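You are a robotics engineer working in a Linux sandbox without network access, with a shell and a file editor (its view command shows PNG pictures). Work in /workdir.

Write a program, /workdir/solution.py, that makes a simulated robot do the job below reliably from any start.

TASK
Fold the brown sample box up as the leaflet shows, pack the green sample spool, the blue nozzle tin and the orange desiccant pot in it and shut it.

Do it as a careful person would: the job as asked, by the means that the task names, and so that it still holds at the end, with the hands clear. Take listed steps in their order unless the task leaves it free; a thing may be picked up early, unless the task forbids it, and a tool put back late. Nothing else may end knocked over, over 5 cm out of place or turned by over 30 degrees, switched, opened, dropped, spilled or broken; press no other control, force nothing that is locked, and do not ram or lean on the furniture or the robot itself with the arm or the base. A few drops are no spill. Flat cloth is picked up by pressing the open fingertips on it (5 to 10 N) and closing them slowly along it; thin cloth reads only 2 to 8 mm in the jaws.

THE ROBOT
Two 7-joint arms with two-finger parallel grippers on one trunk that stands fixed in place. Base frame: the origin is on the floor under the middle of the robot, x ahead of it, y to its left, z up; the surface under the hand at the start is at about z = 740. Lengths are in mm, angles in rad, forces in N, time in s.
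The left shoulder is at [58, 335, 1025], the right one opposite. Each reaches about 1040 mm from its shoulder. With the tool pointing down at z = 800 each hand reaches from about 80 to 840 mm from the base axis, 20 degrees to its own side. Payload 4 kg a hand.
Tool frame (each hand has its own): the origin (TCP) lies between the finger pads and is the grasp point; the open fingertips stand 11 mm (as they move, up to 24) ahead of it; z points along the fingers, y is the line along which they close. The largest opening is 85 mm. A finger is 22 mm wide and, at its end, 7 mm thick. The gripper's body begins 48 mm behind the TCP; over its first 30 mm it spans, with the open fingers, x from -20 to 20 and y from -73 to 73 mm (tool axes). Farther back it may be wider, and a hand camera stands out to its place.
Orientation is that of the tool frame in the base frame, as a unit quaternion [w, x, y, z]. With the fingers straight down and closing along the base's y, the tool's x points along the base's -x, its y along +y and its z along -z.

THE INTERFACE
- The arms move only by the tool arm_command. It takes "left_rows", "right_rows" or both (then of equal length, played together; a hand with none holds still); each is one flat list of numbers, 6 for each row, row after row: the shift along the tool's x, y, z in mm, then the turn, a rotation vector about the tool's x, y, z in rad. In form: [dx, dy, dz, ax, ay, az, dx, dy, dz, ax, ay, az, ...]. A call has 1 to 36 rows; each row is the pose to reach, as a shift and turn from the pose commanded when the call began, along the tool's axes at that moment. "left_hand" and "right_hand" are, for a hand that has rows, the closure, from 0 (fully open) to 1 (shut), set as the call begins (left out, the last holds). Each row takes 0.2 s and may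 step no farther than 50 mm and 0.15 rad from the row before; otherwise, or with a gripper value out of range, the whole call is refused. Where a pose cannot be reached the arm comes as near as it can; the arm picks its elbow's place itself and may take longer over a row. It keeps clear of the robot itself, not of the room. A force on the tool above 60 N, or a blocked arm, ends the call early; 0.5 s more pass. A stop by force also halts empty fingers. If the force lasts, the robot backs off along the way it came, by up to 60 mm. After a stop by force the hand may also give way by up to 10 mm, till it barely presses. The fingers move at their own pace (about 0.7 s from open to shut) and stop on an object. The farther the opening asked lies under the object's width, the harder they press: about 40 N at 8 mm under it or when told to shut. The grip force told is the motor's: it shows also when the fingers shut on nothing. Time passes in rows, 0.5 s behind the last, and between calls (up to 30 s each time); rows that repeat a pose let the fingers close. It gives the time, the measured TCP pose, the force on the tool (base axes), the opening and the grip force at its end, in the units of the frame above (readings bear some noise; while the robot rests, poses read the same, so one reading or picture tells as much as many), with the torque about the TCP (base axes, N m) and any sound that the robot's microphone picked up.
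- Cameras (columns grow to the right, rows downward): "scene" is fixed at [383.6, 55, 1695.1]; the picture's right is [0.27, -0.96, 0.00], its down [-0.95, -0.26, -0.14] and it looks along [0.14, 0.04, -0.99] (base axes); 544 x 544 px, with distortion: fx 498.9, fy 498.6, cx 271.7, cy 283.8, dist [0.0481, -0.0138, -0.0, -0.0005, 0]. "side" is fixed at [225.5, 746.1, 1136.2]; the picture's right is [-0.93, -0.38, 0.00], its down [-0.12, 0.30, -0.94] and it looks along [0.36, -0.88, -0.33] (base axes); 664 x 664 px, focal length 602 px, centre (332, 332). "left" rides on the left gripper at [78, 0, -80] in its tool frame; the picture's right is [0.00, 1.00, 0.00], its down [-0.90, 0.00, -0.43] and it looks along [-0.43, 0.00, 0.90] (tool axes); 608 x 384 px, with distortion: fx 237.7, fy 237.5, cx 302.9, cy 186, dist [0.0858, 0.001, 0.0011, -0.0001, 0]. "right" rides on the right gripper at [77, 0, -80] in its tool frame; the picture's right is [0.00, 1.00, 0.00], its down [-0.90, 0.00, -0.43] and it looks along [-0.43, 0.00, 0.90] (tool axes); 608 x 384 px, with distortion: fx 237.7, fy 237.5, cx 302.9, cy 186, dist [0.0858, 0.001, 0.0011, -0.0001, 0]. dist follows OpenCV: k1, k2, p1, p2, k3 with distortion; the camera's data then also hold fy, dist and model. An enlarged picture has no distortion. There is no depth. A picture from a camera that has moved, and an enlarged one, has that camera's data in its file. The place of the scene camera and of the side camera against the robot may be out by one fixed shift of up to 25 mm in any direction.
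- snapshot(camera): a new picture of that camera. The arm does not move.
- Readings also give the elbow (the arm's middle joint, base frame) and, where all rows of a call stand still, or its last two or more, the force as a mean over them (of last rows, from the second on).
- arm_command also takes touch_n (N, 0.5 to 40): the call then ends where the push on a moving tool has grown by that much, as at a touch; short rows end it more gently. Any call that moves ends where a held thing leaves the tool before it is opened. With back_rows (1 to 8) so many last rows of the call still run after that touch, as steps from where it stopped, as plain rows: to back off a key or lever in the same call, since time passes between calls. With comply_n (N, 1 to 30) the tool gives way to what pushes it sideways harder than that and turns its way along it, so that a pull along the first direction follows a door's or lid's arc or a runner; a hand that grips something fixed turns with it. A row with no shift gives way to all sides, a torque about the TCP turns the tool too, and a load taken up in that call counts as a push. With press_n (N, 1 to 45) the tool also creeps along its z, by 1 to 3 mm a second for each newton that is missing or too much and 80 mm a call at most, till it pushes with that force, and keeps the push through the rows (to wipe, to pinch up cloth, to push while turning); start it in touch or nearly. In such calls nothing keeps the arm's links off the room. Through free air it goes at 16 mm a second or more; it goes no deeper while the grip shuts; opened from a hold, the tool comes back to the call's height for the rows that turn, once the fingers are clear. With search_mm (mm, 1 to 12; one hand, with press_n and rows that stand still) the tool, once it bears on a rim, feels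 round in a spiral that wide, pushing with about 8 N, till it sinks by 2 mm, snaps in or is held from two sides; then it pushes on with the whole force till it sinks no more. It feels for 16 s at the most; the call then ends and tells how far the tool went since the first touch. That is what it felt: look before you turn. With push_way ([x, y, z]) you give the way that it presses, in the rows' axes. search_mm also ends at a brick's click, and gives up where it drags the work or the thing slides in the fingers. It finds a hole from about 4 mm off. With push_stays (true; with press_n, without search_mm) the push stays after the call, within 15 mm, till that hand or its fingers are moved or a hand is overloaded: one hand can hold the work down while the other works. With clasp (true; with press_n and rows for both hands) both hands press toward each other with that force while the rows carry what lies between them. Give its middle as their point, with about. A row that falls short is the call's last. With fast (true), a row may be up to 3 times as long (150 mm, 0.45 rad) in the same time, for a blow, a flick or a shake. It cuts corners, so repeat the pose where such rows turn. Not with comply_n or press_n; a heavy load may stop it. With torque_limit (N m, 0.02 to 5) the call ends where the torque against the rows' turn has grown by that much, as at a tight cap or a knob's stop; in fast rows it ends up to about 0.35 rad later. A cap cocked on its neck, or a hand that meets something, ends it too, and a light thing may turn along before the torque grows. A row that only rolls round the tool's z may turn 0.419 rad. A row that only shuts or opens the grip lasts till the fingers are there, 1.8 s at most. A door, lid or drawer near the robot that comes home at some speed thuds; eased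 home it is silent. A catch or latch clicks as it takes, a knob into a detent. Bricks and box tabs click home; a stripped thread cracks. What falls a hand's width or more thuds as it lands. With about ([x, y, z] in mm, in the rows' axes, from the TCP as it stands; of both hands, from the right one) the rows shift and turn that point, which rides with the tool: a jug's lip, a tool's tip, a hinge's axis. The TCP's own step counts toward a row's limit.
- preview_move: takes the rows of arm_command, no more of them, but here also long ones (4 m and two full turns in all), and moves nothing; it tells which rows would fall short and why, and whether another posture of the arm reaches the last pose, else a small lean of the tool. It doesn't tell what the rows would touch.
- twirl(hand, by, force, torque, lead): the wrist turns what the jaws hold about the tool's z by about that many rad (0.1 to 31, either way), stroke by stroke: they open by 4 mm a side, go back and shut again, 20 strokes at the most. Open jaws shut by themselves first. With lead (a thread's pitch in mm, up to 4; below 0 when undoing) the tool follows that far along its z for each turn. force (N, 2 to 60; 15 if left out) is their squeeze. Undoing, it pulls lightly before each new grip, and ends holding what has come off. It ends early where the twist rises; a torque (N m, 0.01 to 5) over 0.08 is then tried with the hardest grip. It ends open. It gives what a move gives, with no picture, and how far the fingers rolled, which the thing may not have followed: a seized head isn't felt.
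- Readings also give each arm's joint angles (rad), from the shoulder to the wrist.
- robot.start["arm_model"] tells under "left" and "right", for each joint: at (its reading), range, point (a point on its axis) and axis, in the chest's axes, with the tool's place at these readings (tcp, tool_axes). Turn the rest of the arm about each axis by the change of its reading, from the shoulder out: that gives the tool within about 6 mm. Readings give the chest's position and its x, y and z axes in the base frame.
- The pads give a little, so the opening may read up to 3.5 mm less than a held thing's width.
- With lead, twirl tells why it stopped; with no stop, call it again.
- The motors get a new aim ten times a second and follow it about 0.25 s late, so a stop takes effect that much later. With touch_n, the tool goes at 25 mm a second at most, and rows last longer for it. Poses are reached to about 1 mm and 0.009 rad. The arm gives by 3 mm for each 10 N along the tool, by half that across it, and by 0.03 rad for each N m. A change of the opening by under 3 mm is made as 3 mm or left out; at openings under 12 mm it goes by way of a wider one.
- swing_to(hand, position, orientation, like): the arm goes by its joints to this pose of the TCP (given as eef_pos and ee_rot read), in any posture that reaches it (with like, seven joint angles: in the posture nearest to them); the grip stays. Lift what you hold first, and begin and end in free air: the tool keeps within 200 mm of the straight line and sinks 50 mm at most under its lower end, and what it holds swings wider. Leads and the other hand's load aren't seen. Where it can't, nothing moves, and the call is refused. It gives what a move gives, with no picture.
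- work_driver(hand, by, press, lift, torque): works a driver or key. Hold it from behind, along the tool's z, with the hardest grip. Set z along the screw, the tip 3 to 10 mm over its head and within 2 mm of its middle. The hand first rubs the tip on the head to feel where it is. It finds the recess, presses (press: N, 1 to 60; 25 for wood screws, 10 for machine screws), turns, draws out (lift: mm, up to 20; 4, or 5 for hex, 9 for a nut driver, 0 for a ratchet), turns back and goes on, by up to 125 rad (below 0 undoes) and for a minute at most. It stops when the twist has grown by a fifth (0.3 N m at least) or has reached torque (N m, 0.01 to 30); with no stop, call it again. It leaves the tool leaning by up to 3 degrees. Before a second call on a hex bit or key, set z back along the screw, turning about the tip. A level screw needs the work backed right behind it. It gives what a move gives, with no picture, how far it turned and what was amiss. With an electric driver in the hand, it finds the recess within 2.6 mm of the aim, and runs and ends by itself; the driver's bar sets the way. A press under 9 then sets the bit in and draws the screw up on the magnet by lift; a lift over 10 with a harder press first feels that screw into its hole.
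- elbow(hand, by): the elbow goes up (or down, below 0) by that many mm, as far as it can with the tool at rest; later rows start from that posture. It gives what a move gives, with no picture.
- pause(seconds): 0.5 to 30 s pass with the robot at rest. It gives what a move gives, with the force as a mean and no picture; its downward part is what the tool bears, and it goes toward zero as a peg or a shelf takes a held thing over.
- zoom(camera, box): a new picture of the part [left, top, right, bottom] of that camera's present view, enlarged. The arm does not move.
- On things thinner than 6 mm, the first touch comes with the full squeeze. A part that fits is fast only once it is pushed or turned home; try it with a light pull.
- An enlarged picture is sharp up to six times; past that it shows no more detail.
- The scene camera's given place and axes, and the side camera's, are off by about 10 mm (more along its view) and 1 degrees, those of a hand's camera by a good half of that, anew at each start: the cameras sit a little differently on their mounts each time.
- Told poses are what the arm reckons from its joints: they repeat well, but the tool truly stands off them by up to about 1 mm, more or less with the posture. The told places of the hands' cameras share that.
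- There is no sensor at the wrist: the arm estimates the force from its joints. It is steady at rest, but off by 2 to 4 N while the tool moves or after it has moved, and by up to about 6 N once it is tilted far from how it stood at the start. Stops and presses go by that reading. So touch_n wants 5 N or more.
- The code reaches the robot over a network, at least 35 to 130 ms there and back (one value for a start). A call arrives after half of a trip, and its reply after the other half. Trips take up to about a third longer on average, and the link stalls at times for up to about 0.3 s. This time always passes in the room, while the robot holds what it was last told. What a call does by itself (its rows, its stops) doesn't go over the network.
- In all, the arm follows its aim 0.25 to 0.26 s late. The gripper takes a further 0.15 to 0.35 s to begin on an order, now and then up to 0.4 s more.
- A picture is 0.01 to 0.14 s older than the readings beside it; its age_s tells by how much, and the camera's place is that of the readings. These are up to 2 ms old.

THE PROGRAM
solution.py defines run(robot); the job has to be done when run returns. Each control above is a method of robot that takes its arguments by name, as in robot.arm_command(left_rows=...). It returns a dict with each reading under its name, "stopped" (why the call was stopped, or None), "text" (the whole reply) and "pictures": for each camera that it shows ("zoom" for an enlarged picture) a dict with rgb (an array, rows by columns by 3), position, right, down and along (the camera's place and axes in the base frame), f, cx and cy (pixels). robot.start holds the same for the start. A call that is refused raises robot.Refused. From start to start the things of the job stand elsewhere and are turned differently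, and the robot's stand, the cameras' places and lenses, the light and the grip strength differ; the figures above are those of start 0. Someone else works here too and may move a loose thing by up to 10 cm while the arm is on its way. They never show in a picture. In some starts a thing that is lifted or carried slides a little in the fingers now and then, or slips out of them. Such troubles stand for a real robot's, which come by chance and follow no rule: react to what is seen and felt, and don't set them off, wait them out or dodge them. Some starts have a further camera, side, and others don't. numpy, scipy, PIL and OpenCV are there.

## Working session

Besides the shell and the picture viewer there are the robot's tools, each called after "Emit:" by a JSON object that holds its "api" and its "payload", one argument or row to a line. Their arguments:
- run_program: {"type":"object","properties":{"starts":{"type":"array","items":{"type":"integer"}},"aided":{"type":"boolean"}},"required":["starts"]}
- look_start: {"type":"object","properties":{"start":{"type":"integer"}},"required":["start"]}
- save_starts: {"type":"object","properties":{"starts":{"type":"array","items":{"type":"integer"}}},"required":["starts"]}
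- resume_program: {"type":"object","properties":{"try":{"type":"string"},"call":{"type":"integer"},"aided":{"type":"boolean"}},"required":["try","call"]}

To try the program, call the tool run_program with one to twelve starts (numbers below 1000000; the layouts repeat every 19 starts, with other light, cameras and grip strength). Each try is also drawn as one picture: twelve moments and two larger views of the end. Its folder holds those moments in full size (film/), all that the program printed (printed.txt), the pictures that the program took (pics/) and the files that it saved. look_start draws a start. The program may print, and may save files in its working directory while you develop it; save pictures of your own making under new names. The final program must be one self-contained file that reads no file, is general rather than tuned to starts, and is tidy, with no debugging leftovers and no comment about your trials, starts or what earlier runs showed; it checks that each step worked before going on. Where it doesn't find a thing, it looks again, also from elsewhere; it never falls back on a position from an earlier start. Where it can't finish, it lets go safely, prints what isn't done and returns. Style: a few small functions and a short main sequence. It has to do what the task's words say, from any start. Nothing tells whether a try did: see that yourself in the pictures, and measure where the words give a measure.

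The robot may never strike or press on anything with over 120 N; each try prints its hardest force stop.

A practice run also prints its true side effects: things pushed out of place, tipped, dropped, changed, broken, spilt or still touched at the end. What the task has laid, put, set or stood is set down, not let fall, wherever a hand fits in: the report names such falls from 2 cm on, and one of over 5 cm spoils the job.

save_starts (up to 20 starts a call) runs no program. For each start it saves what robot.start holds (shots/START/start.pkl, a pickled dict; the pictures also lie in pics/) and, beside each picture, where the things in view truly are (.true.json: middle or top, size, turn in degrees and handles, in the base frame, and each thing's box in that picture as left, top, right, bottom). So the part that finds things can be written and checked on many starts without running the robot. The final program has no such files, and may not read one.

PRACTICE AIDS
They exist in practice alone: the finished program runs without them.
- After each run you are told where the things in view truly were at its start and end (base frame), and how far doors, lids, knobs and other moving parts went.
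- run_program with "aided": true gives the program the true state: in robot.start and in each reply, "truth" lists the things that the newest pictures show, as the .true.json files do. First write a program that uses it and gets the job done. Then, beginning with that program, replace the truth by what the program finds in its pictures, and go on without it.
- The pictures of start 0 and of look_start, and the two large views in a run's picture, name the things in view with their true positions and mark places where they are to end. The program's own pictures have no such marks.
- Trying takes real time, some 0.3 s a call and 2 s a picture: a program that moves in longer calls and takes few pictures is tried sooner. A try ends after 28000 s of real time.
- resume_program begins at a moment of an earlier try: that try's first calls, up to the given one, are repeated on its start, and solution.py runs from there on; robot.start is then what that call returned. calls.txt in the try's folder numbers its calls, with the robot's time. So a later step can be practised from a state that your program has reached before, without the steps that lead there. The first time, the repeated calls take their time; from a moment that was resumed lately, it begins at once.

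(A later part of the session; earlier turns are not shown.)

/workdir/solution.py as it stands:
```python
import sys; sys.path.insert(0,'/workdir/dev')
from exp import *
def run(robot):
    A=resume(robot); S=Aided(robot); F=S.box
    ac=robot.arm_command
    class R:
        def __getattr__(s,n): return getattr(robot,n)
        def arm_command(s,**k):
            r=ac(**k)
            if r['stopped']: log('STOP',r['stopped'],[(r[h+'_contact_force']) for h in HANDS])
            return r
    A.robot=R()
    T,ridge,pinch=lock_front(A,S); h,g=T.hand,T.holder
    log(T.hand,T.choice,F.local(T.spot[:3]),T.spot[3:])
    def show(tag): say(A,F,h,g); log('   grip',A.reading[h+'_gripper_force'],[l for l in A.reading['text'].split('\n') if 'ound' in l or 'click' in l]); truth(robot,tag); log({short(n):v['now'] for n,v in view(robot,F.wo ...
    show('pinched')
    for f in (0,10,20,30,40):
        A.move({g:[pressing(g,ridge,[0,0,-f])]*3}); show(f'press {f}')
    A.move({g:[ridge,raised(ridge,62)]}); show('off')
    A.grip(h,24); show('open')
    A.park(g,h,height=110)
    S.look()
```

```bash
cd /workdir && wc -l parts/* dev/* && cat solution.py
```

```text
     94 parts/a_geom.py
    182 parts/b_arms.py
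    219 parts/d_steps.py
      0 dev/__pycache__
     33 dev/exp.py
    114 dev/lib.py
      3 dev/load.py
      6 dev/off.py
     47 dev/prim.py
     13 dev/rect.py
     15 dev/show.py
    726 totalwc: dev/__pycache__: Is a directory
```

```bash
cd /workdir && cat parts/a_geom.py parts/b_arms.py
```

```text
"""Folds the sample box, packs it and shuts it.

Lengths are in mm, angles in degrees, and heights count from the table top.  The box
frame has its origin in the middle of the box's floor, x to the right, y toward the lid.
A pose is [x, y, z, heading, lean x, lean y]: the tip of the shut fingers, the side
that the hand's camera is on, and the way that the hand leans over from upright.
"""
import itertools
import re

import cv2
import numpy as np
from scipy.optimize import least_squares
from scipy.spatial.transform import Rotation

HANDS = ('left', 'right')
TABLE = 740.
TIP = 24.           # the shut fingertips stand this far ahead of the TCP
FINGER = 11.        # half the width of a finger


class Trouble(Exception):
    """A step did not go as planned."""


# ---------------------------------------------------------------- geometry

def sin(angle):
    return np.sin(np.radians(angle))


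def cos(angle):
    return np.cos(np.radians(angle))


def wrap(angle):
    return (angle + 180) % 360 - 180


def bearing(vector):
    return np.degrees(np.arctan2(vector[..., 1], vector[..., 0]))


def unit(angle):
    return np.array([cos(angle), sin(angle)])


def spin(points, angle):
    """Points turned about the upright axis."""
    points = np.array(points, float)
    points[..., :2] = points[..., :2] @ np.array([unit(angle), unit(angle + 90)])
    return points


def tool_axes(poses):
    """The tool's axes, as columns, for one pose or many."""
    heading, lean_x, lean_y = np.radians(np.asarray(poses, float)[..., 3:]).T
    zero = 0 * heading
    lean = Rotation.from_rotvec(np.transpose([-lean_y, lean_x, zero]))
    return (lean * Rotation.from_rotvec(np.transpose([zero, zero, heading]))).as_matrix() * [1, -1, -1]


def raised(pose, height):
    return np.r_[pose[:2], max(pose[2], height), pose[3:]]


def refine(path, step=45., turn=8.):
    """The path cut into pieces no longer than step and turn, without its first pose."""
    pieces = []
    for a, b in zip(path[:-1], path[1:]):
        d = b - a
        n = int(max(np.linalg.norm(d[:3]) / step, (abs(d[3]) + np.linalg.norm(d[4:])) / turn)) + 1
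        pieces.append(np.linspace(a, b, n + 1)[1:])
    return np.concatenate(pieces)


class Frame:
    """A place and a heading on the table."""

    def __init__(self, x, y, yaw):
        self.origin, self.yaw = np.array([x, y, 0.]), yaw

    def world(self, points):
        return self.origin + spin(points, self.yaw)

    def local(self, points):
        return spin(np.asarray(points) - self.origin, -self.yaw)

    def part(self, x, y, yaw):
        """The frame that stands at x, y and yaw in this one."""
        return Frame(*self.world([x, y, 0])[:2], self.yaw + yaw)

    def pose(self, point, heading, lean=(0, 0)):
        return np.r_[self.world(point), self.yaw + heading, spin(lean, self.yaw)]
# ---------------------------------------------------------------- the arms

SHOULDER = {'left': np.array([58., 335., 285.]), 'right': np.array([58., -335., 285.])}
PARK = {'left': np.array([350., 400., 170.]), 'right': np.array([350., -400., 170.])}
UPPER_ARM, FOREARM, WRIST = 420.8, 314.3, 333.5
TRAVEL = 95.        # the fingertips cross the work at this height
# Balls that cover a hand: place in the tool's axes, from the fingertips, and radius.
HAND = np.array([[0, 0, -12, 14], [0, 0, -32, 17], [0, 24, -52, 18], [0, -24, -52, 18],
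                 [0, 46, -76, 21], [0, -46, -76, 21], [0, 0, -80, 30], [-36, 0, -116, 24],
                 [80, 0, -108, 24], [52, 0, -130, 14], [56, 0, -162, 20], [56, 30, -162, 20],
                 [56, -30, -162, 20]] + [[0, 0, -z, 40] for z in range(115, 270, 30)]
                + [[0, 0, -300, 44], [0, 0, -WRIST, 44]], float)
RADII = np.r_[HAND[:, 3], [44] * 6, 55, 55]


def outreach(hand, poses):
    """From the shoulder to the wrist."""
    return poses[..., :3] - WRIST * tool_axes(poses)[..., 2] - SHOULDER[hand]


def twist(hand, poses):
    """How far the wrist is turned from the middle of its range."""
    return poses[..., 3] - bearing(outreach(hand, poses))


def unwound(hand, path):
    """The path, with the whole turns that keep the wrist nearest to the middle of its range."""
    path = np.array(path, float)
    path[..., 3] -= 360 * np.round(np.mean(twist(hand, path)) / 360)
    return path


def arm_balls(hand, poses):
    """The middles of the balls that cover the hand and its arm, at each pose."""
    out = outreach(hand, poses)
    span = np.linalg.norm(out, axis=1, keepdims=True)
    along = out / span
    side = np.cross([0, 0, 1], along)
    side /= np.linalg.norm(side, axis=1, keepdims=True)
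    foot = np.minimum((UPPER_ARM ** 2 - FOREARM ** 2 + span ** 2) / (2 * span), UPPER_ARM)
    swivel = -0.17 * twist(hand, poses)[:, None]
    elbow = along * foot + np.sqrt(UPPER_ARM ** 2 - foot ** 2) * (
        cos(swivel) * np.cross(along, side) + sin(swivel) * side)
    arm = [out + (elbow - out) * t for t in np.arange(1, 8) / 7] + [elbow * 0.75]
    fingers = poses[:, None, :3] + np.einsum('nij,mj->nmi', tool_axes(poses), HAND[:, :3])
    return np.concatenate([fingers, SHOULDER[hand] + np.stack(arm, 1)], 1)


def gap(balls, others, radii):
    """The least room between an arm's balls and other balls."""
    a, b = balls.reshape(-1, 3), others.reshape(-1, 3)
    squares = (a * a).sum(1)[:, None] + (b * b).sum(1) - 2 * a @ b.T
    return (np.sqrt(abs(squares)) - np.resize(RADII, len(a))[:, None] - np.resize(radii, len(b))).min()


def compliance(hand, pose):
    """The matrix that tells by how many mm the fingertips give for each newton."""
    out = outreach(hand, pose)
    span = np.linalg.norm(out)
    give = span / 850 * np.outer([0.39, 0, 1], [0.39, 0, 1]) + np.diag([0.74, span / 620, 0])
    return spin(spin(give, bearing(out)).T, bearing(out))


def pressing(hand, pose, force):
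    """The aim that makes fingertips at this pose push with this force."""
    return pose + np.r_[compliance(hand, pose) @ force, 0, 0, 0]


def parked(hand, pose):
    """The pose at the side from which the hand comes to this one, and to which it returns."""
    return np.r_[PARK[hand], bearing(PARK[hand] - SHOULDER[hand]) + 0.85 * twist(hand, pose), 0, 0]


def way_in(hand, pose, height=TRAVEL):
    return [raised(parked(hand, pose), height), raised(pose, height), pose]


class Arms:
    """Moves the hands through poses and keeps the latest readings."""

    def __init__(self, robot):
        self.robot, self.reading, self.heard, self.aim = robot, robot.start, [], {}
        for hand, sense in zip(HANDS, (-1, 1)):
            wrist = np.degrees(self.reading[hand + '_joint angles'][6])
            self.aim[hand] = np.array([0, 0, 0, sense * wrist, 0, 0])
            self.aim[hand] = self.pose(hand)

    def pose(self, hand):
        """Where the hand is measured to be."""
        axes = Rotation.from_quat(np.roll(self.reading[hand + '_ee_rot'], -1)).as_matrix()
        tip = self.reading[hand + '_eef_pos'] + TIP * axes[:, 2] - [0, 0, TABLE]
        lean = np.degrees(np.arccos(np.clip(-axes[2, 2], -1, 1))) * unit(bearing(-axes[:, 2]))
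        upright = tool_axes([0, 0, 0, 0, *lean]).T @ axes[:, 0]
        near = self.aim[hand][3]
        return np.r_[tip, near + wrap(-bearing(upright) - near), lean]

    def give(self, hand):
        """How far the hand is pushed off its aim: a measure of the force on it."""
        return (self.pose(hand) - self.aim[hand])[:3]

    def opening(self, hand):
        return self.reading[hand + '_gripper_width']

    def rows(self, hand, poses):
        start, axes = tool_axes(self.aim[hand]), tool_axes(poses)
        shift = poses[:, :3] - TIP * axes[..., 2] - (self.aim[hand][:3] - TIP * start[:, 2])
        return np.c_[shift @ start, Rotation.from_matrix(start.T @ axes).as_rotvec()].ravel().tolist()

    def move(self, paths, openings=None, step=45., carrying=False, **options):
        """Runs each hand through its poses, all in the same calls."""
        paths = {h: refine(np.vstack([self.aim[h], p]), step) for h, p in paths.items()}
        count = max(map(len, paths.values()))
        paths = {h: np.vstack([p] + [p[-1]] * (count - len(p))) for h, p in paths.items()}
        grips = {h + '_hand': 1 - mm / 85 for h, mm in (openings or {}).items()}
        while count:
            turned = np.max([abs(p[:, 3:] - self.aim[h][3:]).sum(1) for h, p in paths.items()], 0)
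            n = min(36, count, *np.flatnonzero(turned > 165))
            rows = {h + '_rows': self.rows(h, p[:n]) for h, p in paths.items()}
            self.reading = self.robot.arm_command(**rows, **grips, **options)
            self.aim.update({h: p[n - 1] for h, p in paths.items()})
            stop = self.reading['stopped'] or ''
            if stop or 'short by' in self.reading['text']:
                self.aim.update({h: self.pose(h) for h in paths})
                if carrying or 'left the tool' not in stop:
                    raise Trouble(stop or 'a pose is out of reach')
                done = int(re.search(r'row (\d+)', stop)[1]) - 1
                return self.move({h: p[done:] for h, p in paths.items()}, openings, step, **options)
            paths, count = {h: p[n:] for h, p in paths.items()}, count - n

    def grip(self, hand, opening):
        self.move({hand: [self.aim[hand]] * 2}, {hand: opening})

    def wait(self, seconds):
        self.reading = self.robot.pause(seconds=seconds)

    def park(self, *hands, height=TRAVEL):
        """Lifts the hands and takes them to the sides, one after the other."""
        for hand in hands:
            if np.linalg.norm(self.aim[hand][:2] - PARK[hand][:2]) > 5:
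                self.move({hand: way_in(hand, self.aim[hand], height)[1::-1]})

    def enter(self, hand, pose, opening=0., height=TRAVEL):
        """Brings a parked hand to above the pose."""
        self.move({hand: way_in(hand, pose, height)[:2]}, {hand: opening})


def strain(hand, path, obstacles):
    """How awkward the path is for this arm; infinite where it can't be done."""
    span = np.linalg.norm(outreach(hand, path), axis=1)
    room = gap(arm_balls(hand, path), obstacles[:, :3], obstacles[:, 3])
    if span.max() > 715 or span.min() < 280 or room < 0 or path[:, 0].min() < 200:
        return np.inf
    return (max(0, span.max() - 660) ** 2 / 150 + max(0, 12 - room) + np.linalg.norm(path[:, 4:], axis=1).max() / 3
            + (abs(twist(hand, path)).max() / 120) ** 4 + span.max() / 200)


def ranked(options, obstacles, hands=HANDS, height=TRAVEL):
    """Rates (cost, choice, path) for each hand: (cost, hand, choice, path, balls), the easiest first."""
    rated = []
    for (cost, choice, path), hand in itertools.product(options, hands):
        path = unwound(hand, path)
        cost += strain(hand, path, obstacles)
        if np.isfinite(cost):
            sweep = np.vstack([refine(np.array(way_in(hand, path[0], height)), 45, 30), path])
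            rated.append((cost, hand, choice, path, arm_balls(hand, sweep)))
    return sorted(rated, key=lambda option: option[0])


def best_pair(workers, holders, mismatch=lambda work, hold: 0.):
    """The working and the holding hand that go best together, or None."""
    best, pair = np.inf, None
    for work in workers:
        for hold in holders:
            if work[0] + hold[0] >= best:
                break
            cost = work[0] + hold[0] + mismatch(work[2], hold[3][0])
            if hold[1] != work[1] and cost < best:
                room = gap(work[4], hold[4][-len(hold[3]):], RADII)
                cost += max(0, 35 - room) ** 2 / 40 if room > 6 else np.inf
                if cost < best:
                    best, pair = cost, (work, hold)
    return pair
```

```bash
cd /workdir && cat parts/d_steps.py; cat dev/exp.py dev/load.py dev/off.py dev/show.py dev/rect.py
```

```text
# ---------------------------------------------------------------- folding

FLOOR = 2.5         # the height at which fingertips bear on flat card
HOLD = 32.          # N with which one hand holds the card down
BEAR = 15.          # N with which the other bears on an edge, so that friction lifts it
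SET = 5.            # s for which a crease is held overbent, so that it stays


def chain_end(lengths, bends, short=0.):
    """Where the outer face of a chain of bent panels ends, less short: (out from the crease, up)."""
    slopes = np.cumsum(bends)
    lengths = np.r_[lengths[:-1], lengths[-1] - short]
    return np.array([lengths @ cos(slopes) + 1.5 * sin(slopes[-1]),
                     lengths @ sin(slopes) + 1.5 - 1.5 * cos(slopes[-1])])


def push(slope, along, across):
    """A force toward the crease along a panel at this slope, and across it the way it folds."""
    return across * unit(slope + 90) - along * unit(slope)


def holder_options(box, spots):
    """Ways to press on the card, at one or more points each; the hand leans only along its narrow side."""
    for spot, heading, lean in itertools.product(spots, range(0, 360, 45), (0, -10, 10, -20, 20)):
        points = np.atleast_2d(spot) + [0, 0, FINGER * abs(sin(lean))]
        yield 0., None, [box.pose(point, heading, lean * unit(heading)) for point in points]


class Team:
    """One hand holds the card down, and answers each push, while the other works on it."""

    def __init__(self, arms, scene, options, holds, mismatch=lambda work, hold: 0., height=TRAVEL):
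        obstacles = scene.obstacles()
        pair = best_pair(ranked(options, obstacles, height=height),
                         ranked(holder_options(scene.box, holds), obstacles, height=height), mismatch)
        if pair is None:
            raise Trouble('no room for both hands')
        (_, self.hand, self.choice, self.path, _), (_, self.holder, _, (self.spot, *self.later), _) = pair
        self.arms, self.height = arms, height

    def holding(self, force=(0, 0, 0)):
        return pressing(self.holder, self.spot, [-force[0], -force[1], -HOLD])

    def begin(self, opening=0.):
        self.arms.enter(self.holder, self.spot, 0, self.height)
        self.arms.move({self.holder: [raised(self.spot, 12), self.spot, self.holding()]})
        self.arms.enter(self.hand, self.path[0], opening, self.height)

    def stroke(self, steps, opening=None):
        """Runs the working hand through (pose, force)."""
        turns = lambda pose: 360 * np.round((self.path[0][3] - pose[3]) / 360)
        work = [pressing(self.hand, pose + [0, 0, 0, turns(pose), 0, 0], force) for pose, force in steps]
        self.arms.move({self.hand: work, self.holder: [self.holding(force) for _, force in steps]},
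                       None if opening is None else {self.hand: opening})

    def glide(self, poses):
        self.stroke([(pose, np.zeros(3)) for pose in poses])

    def end(self):
        self.arms.park(self.hand, height=self.height)
        self.arms.move({self.holder: [self.spot]})
        self.arms.park(self.holder, height=self.height)


def at_crease(crease, choice, place, force=(0, 0)):
    """The pose and force for shut fingers whose inner lower edge is at place, (out, up) from the crease."""
    spot, heading, lean = choice
    axes = tool_axes([0, 0, 0, heading, *lean])
    tip = [place[0], spot, place[1] + 7 * abs(axes[2, 1])] + FINGER * axes[:, 0] * np.sign(axes[0, 0])
    return crease.pose(tip, heading, lean), spin([force[0], 0, force[1]], crease.yaw)


class Fold(Team):
    """Folds a chain of panels about a crease whose frame has x pointing out along the flat card."""

    def __init__(self, arms, scene, crease, lengths, spots, holds, end):
        self.crease, self.lengths, self.length = crease, lengths, sum(lengths)
        reach = [(self.length + 7, 0), (self.length / 2, self.length / 2), chain_end(lengths, end, 8)]
        choices = itertools.product(spots, (0, 180), itertools.product((0, -8), (0, -12, 12, -22, 22)))
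        options = [(abs(choice[0] - spots[0]) / 25 - choice[2][0] / 2, choice,
                    [at_crease(crease, choice, place)[0] for place in reach]) for choice in choices]
        super().__init__(arms, scene, options, holds, lambda work, hold: abs(crease.local(hold[:3])[1] - work[0]) / 12)

    def trace(self, points):
        self.stroke([at_crease(self.crease, self.choice, *point) for point in points])

    def miss(self, place):
        """How far the fingers are measured to stand off this place, out and up."""
        wanted = at_crease(self.crease, self.choice, place)[0]
        return spin((self.arms.pose(self.hand) - wanted)[:3], -self.crease.yaw)[[0, 2]]

    def feel_edge(self, force):
        """Bears on the flat panel's edge and sets the crease by where that is."""
        start = self.length + 7
        self.trace([((start, 10),), ((start, 0), (0, -5))])
        for _ in range(3):
            self.trace([((self.length, 0), (-force, -5))] * 2)
            miss = self.miss((self.length, 0))[0]
            self.crease = self.crease.part(miss, 0, 0)
            if abs(miss) < 2:
                return
        raise Trouble('no edge where the panel should end')

    def lift(self, shares, slope):
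        """Lifts the edge by friction up to this slope, which leaves it standing off the table."""
        for force in (BEAR, BEAR + 3, BEAR + 6):
            self.feel_edge(force)
            points = [(chain_end(self.lengths, np.multiply(shares, s)), push(s, force, min(s / 6 - 2, 3)))
                      for s in np.arange(0, slope + 1, 5)]
            self.trace(points)
            held = np.linalg.norm(self.arms.give(self.hand)) > 3
            self.arms.wait(2)
            (out, up), far = points[-1][0], self.length + 7
            self.trace([((out + 10, up + 2),), ((far, up * 0.7),), ((far, 1),)])
            if held:
                return
        raise Trouble('the edge slips off the fingers')

    def bend(self, shapes, grip, force=4.):
        """Pushes the panels through these shapes, reaching grip past the edge, and holds the last."""
        points = []
        for bends in shapes:
            slope = sum(bends)
            place = chain_end(self.lengths, bends, grip * (slope >= 90)) - [0, grip * (slope < 90)]
            points.append((np.maximum(place, [-np.inf, 1]), push(slope, 4 * max(0, cos(slope)), 4)))
        self.trace(points + [(points[-1][0], push(slope, 0, force))])
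        self.arms.wait(SET)
        self.trace([(place,) for place, _ in points[:len(points) // 4:-1]])


def fold_side(arms, scene, side):
    crease = scene.box.part(91.5 * side, 0, 90 - 90 * side)
    fold = Fold(arms, scene, crease, [41.3], (0, -30, 30), [(-55 * side, y, FLOOR) for y in (-30, 0, 30)], [149])
    fold.begin()
    fold.lift([1], 60)
    fold.bend(np.linspace(20, 149, 12)[:, None], 8, 8)
    fold.end()


def ear_sweep(box, side, end, choice):
    """Poses that swing an ear round; the fingers roll toward its root, so as not to drag the side in."""
    heading, lean = choice
    axes = tool_axes([0, 0, 0, heading, *lean])
    for angle in np.linspace(-35, 140, 15):
        along, out = np.array([[-side * sin(angle), end * cos(angle), 0], [side * cos(angle), end * sin(angle), 0]])
        thick = 1.5 + FINGER * abs(out @ axes[:, :2]).sum() + 25 * max(0, out @ axes[:, 2])
        radius = np.interp(angle, [10, 90, 140], [43, 28, 28])
        yield box.pose([92.5 * side, 65.7 * end, 12] + radius * along + thick * out, heading, lean)


def fold_ears(arms, scene, side, ends=(-1, 1)):
    leans = [(0, 0)] + [lean * unit(way) for lean in (10, 20) for way in range(0, 360, 45)]
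    options = [(0., choice, [pose for end in ends for pose in list(ear_sweep(scene.box, side, end, choice))[::2]])
               for choice in itertools.product(range(0, 360, 45), leans)]
    team = Team(arms, scene, options, [(-50 * side, y, FLOOR) for y in (-25, 0, 25)])
    team.begin()
    for end in ends:
        poses = list(ear_sweep(scene.box, side, end, team.choice))
        team.glide([raised(poses[0], 62)] + poses)
        arms.wait(SET)
        team.glide(poses[:6:-1] + [raised(poses[7], 62)])
    team.end()


FRONT = [41.1, 6.8, 38.1]       # the front wall, its top and the inner wall


def raise_front(arms, scene):
    shapes = [(0, 15, 3), (0, 24, 6), (8, 32, 10), (20, 38, 13), (35, 40, 13), (50, 40, 13), (70, 36, 12), (92, 32, 8)]
    fold = Fold(arms, scene, scene.box.part(0, -69, -90), FRONT, (0, -20, 20), [(x, 45, FLOOR) for x in (-30, 0, 30)], shapes[-1])
    fold.begin()
    fold.lift((0, 0.7, 0.3), 65)
    fold.bend(shapes, 16)
    fold.trace([((60, 50),)])
    fold.end()


def drawback(opening):
    """How far the open fingertips stand behind the shut ones."""
    return 57 * (cos(5.9) - np.sqrt(1 - (opening / 114 - sin(5.9)) ** 2))


def straddling(crease, choice, place, opening, lean):
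    """The pose of open jaws, leaning outward, whose inner pad ends at place, (out, up) from the crease."""
    spot, heading, aside = choice
    out, up = place + opening / 2 * unit(-lean) - drawback(opening) * unit(90 - lean)
    return crease.pose([out, spot, up], heading, (lean, aside))


# Bends of the front's three creases, the hand's lean and its downward push, as the inner wall is rolled in.
ROLL = [[((30, 24, 7), 25, 0), ((49, 24, 7), 25, 0), ((70, 34, 11), 25, 1), ((86, 35, 10), 25, 3),
         ((86, 42, 24), 25, 5), ((87, 48, 42), 25, 7)],
        [((90, 48, 60), 25, 8)], [((90, 48, 80), 25, 8)], [((90, 50, 92), 22, 8)], [((90, 52, 103), 15, 7)],
        [((90, 56, 112), 7, 5)]]


def rolling(crease, choice, bends, lean, force):
    """The pose, force and opening that hold the front's panels in this shape."""
    place = chain_end(FRONT, bends, 9) + 7 * np.clip((180 - lean - sum(bends)) / 15, 0, 1) * unit(-lean)
    opening = 44 if sum(bends) < 180 else (1.5 - place[0]) / cos(lean)
    return straddling(crease, choice, place, opening, lean), [0, 0, -force], opening


def lock_front(arms, scene):
    """One hand rolls the inner wall over the ears and pinches it; the other then presses its tabs home."""
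    crease = scene.box.part(0, -69, -90)
    options = [(0., choice, [rolling(crease, choice, *ROLL[i][0])[0] for i in (0, 1, -1)])
               for choice in itertools.product((-35, 35), (-90, 90), (0, -10, 10))]
    holds = [[(x / 2, 45, FLOOR), (x, -64, 44)] for x in (-72, 72)]
    team = Team(arms, scene, options, holds, height=110)
    team.begin(44)
    for stage in ROLL:
        steps = [rolling(crease, team.choice, *shape) for shape in stage]
        team.stroke([step[:2] for step in steps + steps[-1:] * 2], steps[-1][2])
    pinch = straddling(crease, team.choice, np.array([-8.5, 12]), 10, 0)
    team.stroke([(pinch, [0, 0, -3])] * 3, 10)
    ridge, = team.later
    arms.move({team.holder: [team.spot, raised(team.spot, 62), raised(ridge, 62), raised(ridge, 50)]})
    return team, ridge, pinch
from load import *
import pickle
_log=None
def log(*a):
    global _log
    if _log is None: _log=open('log.txt','a')
    print(*a,file=_log,flush=True)
def short(n): return {'lid':'lid','lid flap':'flap','front wall':'fw','wall top':'top','inner wall':'iw','back wall':'bw'}.get(n,''.join(w[0] for w in n.split()).upper())
TRUE={}
def take(rep):
    new={t['name'].replace('brown sample box ',''):t for t in rep.get('truth',[]) or []}
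    TRUE.update(new); return new
def truth(robot,tag='',cam='scene'):
    new=take(robot.snapshot(camera=cam)); b=TRUE['brown sample box']
    log(tag,'BOX',b['centre'],b['yaw'],b['tilt'],' '.join(f"{short(n)}={t['now']:.0f}" for n,t in sorted(new.items()) if abs(t.get('now',0))>0.5))
    return Frame(b['centre'][0],b['centre'][1],b['yaw'])
def resume(robot):
    robot.start=dict(robot.pause(seconds=0.5)); return Arms(robot)
def say(A,F,*hs,tag=''):
    for h in hs: log(f"  {tag} t{A.reading['clock']:.0f} {h[0]} tip",F.local(A.pose(h)[:3]),'give',spin(A.give(h),-F.yaw),'F',spin(A.reading[h+'_contact_force'],-F.yaw),'w',A.opening(h))
_cams={}
def view(robot,p,size=130,cam='side'):
    if cam not in _cams or cam in HANDS: _cams[cam]=robot.snapshot(camera=cam)['pictures'][cam]
    c=_cams[cam]; H,W=c['rgb'].shape[:2]
    d=p+[0,0,740]-c['position']; z=d@c['along']; u=c['cx']+c['f']*(d@c['right'])/z; v=c['cy']+c['f']*(d@c['down'])/z; r=size*c['f']/z
    return take(robot.zoom(camera=cam,box=[int(max(0,u-r)),int(max(0,v-r)),int(min(W,u+r)),int(min(H,v+r))]))
class Aided:
    """Stands in for the vision."""
    def __init__(s,robot): s.robot=robot; take(robot.start); s.look()
    def look(s,tag=''):
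        s.box=truth(s.robot,tag); return s.box
    def obstacles(s):
        return np.array([[*t['centre'][:2],t['centre'][2]-740,np.hypot(*t['size'][:2])/2*(0.75 if 'tin' not in n else 1)] for n,t in TRUE.items() if any(k in n for k in ('spool','tin','pot'))]+[[0,0,-999,1]])
import glob
for _f in sorted(glob.glob('/workdir/parts/*.py')): exec(compile(open(_f).read(),_f,'exec'))
np.set_printoptions(precision=1,suppress=True,linewidth=200)
from exp import *
class FakeArms:
    def __getattr__(s,n): raise SystemError
class FS:
    def __init__(s,box,obs=()): s.box=box; s.obs=np.array(list(obs)+[[0,0,-999,1]],float)
    def obstacles(s): return s.obs
import sys,glob,cv2,numpy as np,os
d=sorted(glob.glob('/workdir/runs/*'),key=os.path.getmtime)[-1] if len(sys.argv)<2 or sys.argv[1]=='-' else glob.glob('/workdir/runs/'+sys.argv[1]+'*')[0]
pat=sys.argv[2] if len(sys.argv)>2 else 'zoom'
W=int(sys.argv[3]) if len(sys.argv)>3 else 400
print(d)
if os.path.exists(d+'/log.txt') and len(sys.argv)<5: print(open(d+'/log.txt').read())
fs=[f for f in sorted(glob.glob(d+'/pics/*.png')) if any(p in os.path.basename(f) for p in pat.split(',')) and not os.path.basename(f).startswith('000')]
if fs:
    ims=[]
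    for f in fs:
        im=cv2.imread(f); im=cv2.resize(im,(W,int(W*im.shape[0]/im.shape[1])),interpolation=cv2.INTER_AREA)
        cv2.putText(im,os.path.basename(f)[:-4],(3,14),0,.5,(0,255,255),1); ims.append(im)
    H=max(i.shape[0] for i in ims); ims=[cv2.copyMakeBorder(i,0,H-i.shape[0],0,0,0) for i in ims]
    c=min(len(ims),max(1,1600//W)); ims+=[np.zeros_like(ims[0])]*(-len(ims)%c)
    cv2.imwrite('/tmp/a.png',np.vstack([np.hstack(ims[i:i+c]) for i in range(0,len(ims),c)]))
import cv2, numpy as np, json
def load(f):
    c={k:(np.array(v) if isinstance(v,list) else v) for k,v in json.load(open(f+'.json')).items()}; c['rgb']=cv2.imread(f+'.png')[...,::-1].copy(); return c
def project(c,P):
    d=np.asarray(P,float)-c['position']; z=d@c['along']; x=d@c['right']/z; y=d@c['down']/z
    if 'dist' in c:
        k1,k2,p1,p2,k3=c['dist']; r2=x*x+y*y; g=1+r2*(k1+r2*(k2+r2*k3))
        x,y=x*g+2*p1*x*y+p2*(r2+2*x*x), y*g+p1*(r2+2*y*y)+2*p2*x*y
    return np.stack([c['cx']+c['f']*x,c['cy']+c.get('fy',c['f'])*y],-1)
def rectify(c,x0,y0,yaw,xr,yr,s,z=743):
    X,Y=np.meshgrid(np.arange(xr[0],xr[1],1/s),np.arange(yr[1],yr[0],-1/s)); a=np.radians(yaw)
    P=np.stack([x0+X*np.cos(a)-Y*np.sin(a),y0+X*np.sin(a)+Y*np.cos(a),np.full_like(X,z)],-1)
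    uv=project(c,P).astype(np.float32); return cv2.remap(c['rgb'],uv[...,0],uv[...,1],cv2.INTER_CUBIC)
```

```bash
cd /workdir && cat solution.py; ls runs | tail -5; python dev/show.py 044 zoom 400
```

```text
import sys; sys.path.insert(0,'/workdir/dev')
from exp import *
def run(robot):
    A=resume(robot); S=Aided(robot); F=S.box
    ac=robot.arm_command
    class R:
        def __getattr__(s,n): return getattr(robot,n)
        def arm_command(s,**k):
            r=ac(**k)
            if r['stopped']: log('STOP',r['stopped'],[(r[h+'_contact_force']) for h in HANDS])
            return r
    A.robot=R()
    T,ridge,pinch=lock_front(A,S); h,g=T.hand,T.holder
    log(T.hand,T.choice,F.local(T.spot[:3]),T.spot[3:])
    def show(tag): say(A,F,h,g); log('   grip',A.reading[h+'_gripper_force'],[l for l in A.reading['text'].split('\n') if 'ound' in l or 'click' in l]); truth(robot,tag); log({short(n):v['now'] for n,v in view(robot,F.world([0,-69,30]),110).items() if 'wall' in n})
    show('pinched')
    for f in (0,10,20,30,40):
        A.move({g:[pressing(g,ridge,[0,0,-f])]*3}); show(f'press {f}')
    A.move({g:[ridge,raised(ridge,62)]}); show('off')
    A.grip(h,24); show('open')
    A.park(g,h,height=110)
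    S.look()
040_start10
041_start10
042_start10
043_start10
044_start10
/workdir/runs/044_start10
 BOX [414.0, 4.0, 741.0] -88.0 0 iw=5 LBE=81 LFE=81 LS=82 RBE=83 RFE=79 RS=80
STOP stopped in row 3 (right hand): the held thing left the tool; the commanded pose is now the measured one [[0.0, 0.8, 5.7], [-3.2, 0.1, 4.8]]
STOP stopped in row 3 (right hand): the held thing left the tool; the commanded pose is now the measured one [[0.4, 0.3, 4.4], [0.9, -0.4, 1.4]]
STOP stopped in row 1 (right hand): the held thing left the tool; the commanded pose is now the measured one [[-0.4, -1.1, 6.1], [1.2, 1.7, 1.9]]
right (35, 90, 0) [-36.   45.    6.3] [47.  13.6 14.6]
   t274 r tip [ 35.1 -65.5  10.5] give [-0.3  0.4 -0.3] F [-0.2  0.3  1.9] w 11.2
   t274 l tip [-70.4 -63.2  49.2] give [ 1.6  0.8 -0.8] F [0.8 0.9 1. ] w 0.0
   grip 3.6 []
pinched BOX [413.0, 5.0, 742.0] -88.0 0 fw=90 iw=119 LBE=81 LFE=90 LS=87 RBE=83 RFE=90 RS=87 top=56
{'iw': 119.4, 'top': 56.3, 'fw': 90.5, 'bw': -0.0}
   t276 r tip [ 35.1 -65.5  10.5] give [-0.3  0.4 -0.3] F [-0.3  0.3  2. ] w 11.2
   t276 l tip [-70.2 -63.   47.2] give [ 1.8  1.  -0.5] F [2.1 1.6 3.7] w 0.0
   grip 3.6 []
press 0 BOX [413.0, 5.0, 741.0] -88.0 0 fw=90 iw=119 LBE=81 LFE=90 LS=87 RBE=83 RS=87 top=56
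{'iw': 119.4, 'top': 56.3, 'fw': 90.5, 'bw': -0.0}
   t277 r tip [ 35.2 -65.7  10.5] give [-0.2  0.3 -0.3] F [-0.4  0.3  2. ] w 11.2
   t277 l tip [-70.2 -63.1  46.4] give [2.7 2.6 3.6] F [ 2.4  2.9 11.2] w 0.0
   grip 3.3 []
press 10 BOX [413.0, 5.0, 742.0] -88.0 0 fw=90 iw=119 LBE=81 LFE=90 LS=87 RBE=83 RS=87 top=57
{'iw': 119.4, 'top': 56.6, 'fw': 90.5, 'bw': -0.2}
   t279 r tip [ 35.2 -66.   10.4] give [-0.3 -0.  -0.4] F [-0.5 -0.7  1.7] w 10.5
   t279 l tip [-70.2 -63.1  45.1] give [3.6 4.3 7.1] F [ 1.9  3.5 19.8] w 0.0
   grip 2.0 []
press 20 BOX [413.0, 5.0, 742.0] -88.0 0 bw=-1 fw=90 iw=110 LBE=81 LFE=90 LS=88 RBE=83 RS=88 top=68
{'top': 68.5, 'iw': 109.5, 'fw': 89.8, 'bw': -0.6}
   t280 r tip [ 35.2 -66.   10.4] give [-0.3 -0.  -0.4] F [-0.5 -0.6  1.5] w 10.5
   t280 l tip [-70.2 -62.9  44.6] give [ 4.5  6.2 11.5] F [ 2.2  3.8 30.1] w 0.0
   grip 2.4 []
press 30 BOX [413.0, 5.0, 741.0] -88.0 0 fw=90 iw=108 LBE=81 LFE=90 LS=88 RBE=83 RS=88 top=71
{'top': 70.6, 'iw': 107.5, 'fw': 89.7, 'bw': -0.1}
   t282 r tip [ 35.1 -65.9  10.4] give [-0.3 -0.  -0.4] F [-0.5 -0.3  1.3] w 10.5
   t282 l tip [-70.2 -62.7  44.6] give [ 5.3  8.  16.3] F [ 1.3  4.  41.8] w 0.0
   grip 2.6 []
press 40 BOX [413.0, 5.0, 741.0] -88.0 0 fw=90 iw=108 LBE=81 LFE=90 LS=88 RBE=83 RS=88 top=71
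{'top': 70.6, 'iw': 107.5, 'fw': 89.7, 'bw': -0.1}
   t283 r tip [ 35.2 -65.3  10.6] give [-0.2  0.6 -0.2] F [-0.2  0.3  2.2] w 10.9
   t283 l tip [-70.2 -63.6  60.6] give [ 1.8  0.4 -1.4] F [0.1 0.6 1.5] w 0.0
   grip 2.4 []
off BOX [414.0, 6.0, 742.0] -88.0 0 fw=90 iw=109 LBE=81 LFE=90 LS=88 RBE=83 RS=88 top=69
{'top': 68.9, 'iw': 108.8, 'fw': 89.8, 'bw': -0.1}
   t285 r tip [ 35.  -65.1  11.2] give [-0.4  0.8  0.4] F [0.6 2.6 4. ] w 24.8
   t285 l tip [-70.2 -63.7  60.6] give [ 1.8  0.3 -1.4] F [0.1 0.7 1.4] w 0.0
   grip 1.3 []
open BOX [408.0, 5.0, 741.0] -88.0 0 fw=88 iw=100 LBE=81 LFE=89 LS=88 RBE=83 RS=88 top=56
{'iw': 100.2, 'top': 55.9, 'fw': 87.6, 'bw': 0.0}
 BOX [406.0, -400.0, 862.0] -124.0 27 bw=1 fw=86 iw=96 LBE=81 LFE=89 LS=88 lid=1 RBE=82 RS=88 top=50
```

View /workdir/start0/pics/000_scene.png

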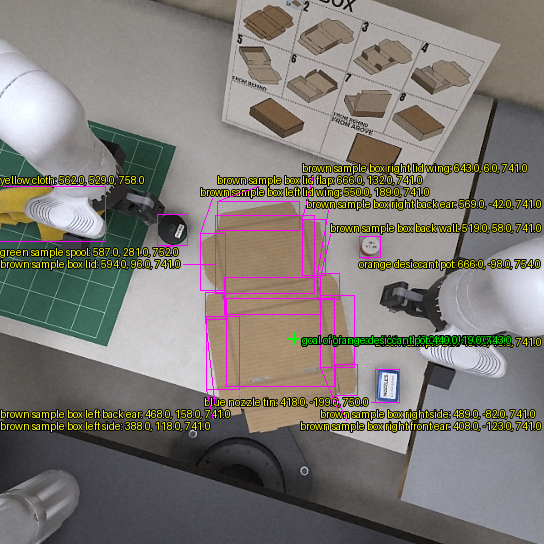

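View /tmp/a.png

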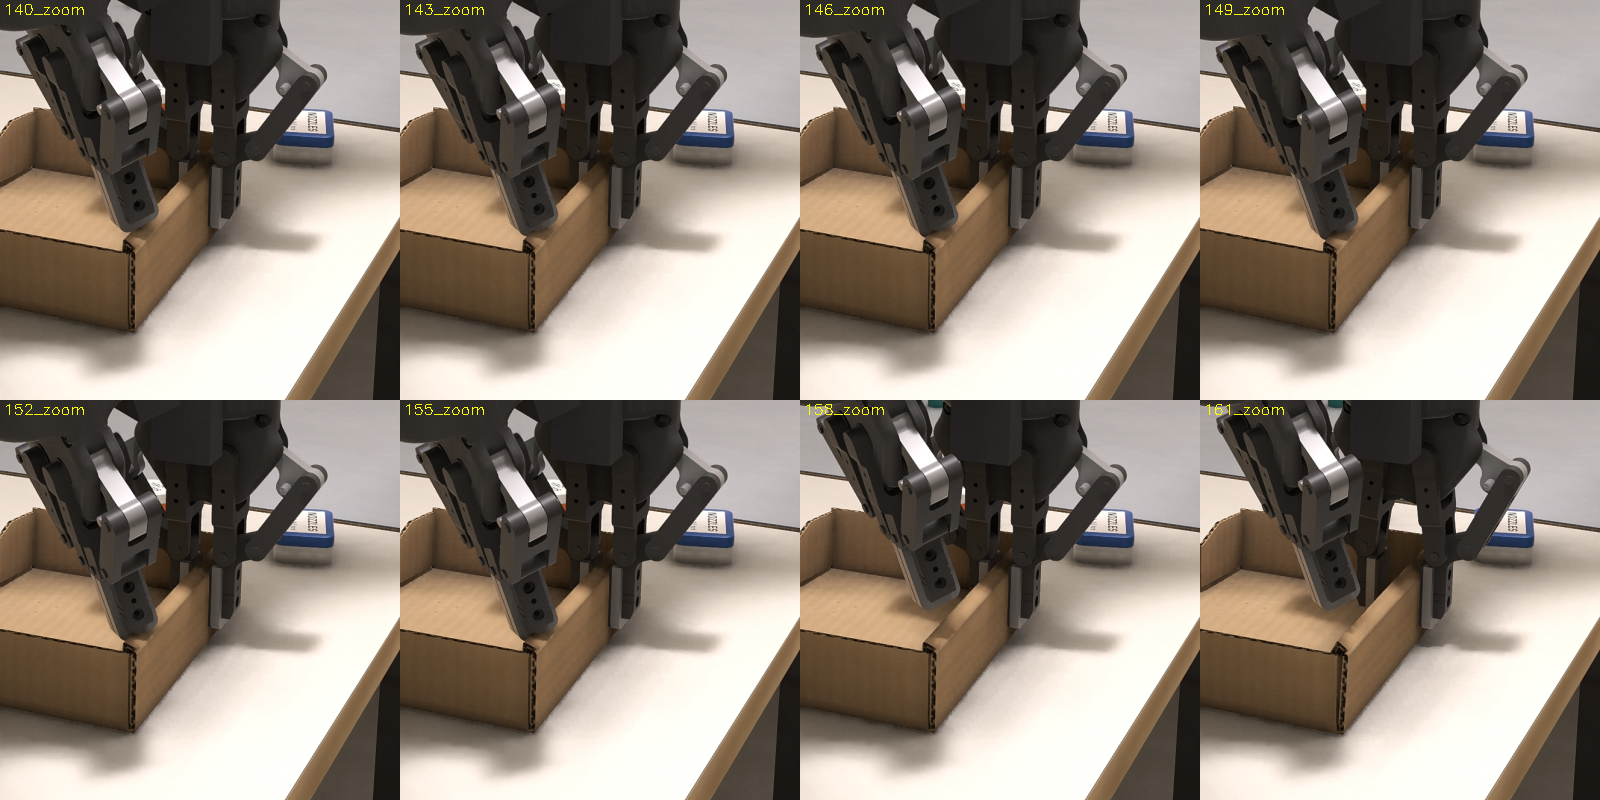

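```bash
cd /workdir && sed -n '125,175p' runs/044_start10/calls.txt | cut -c1-150
```

```text
125 283.6 s zoom
126 285.0 s arm_command
127 285.1 s snapshot
128 285.3 s zoom
129 287.9 s arm_command
130 290.9 s arm_command
131 291.0 s snapshot
```

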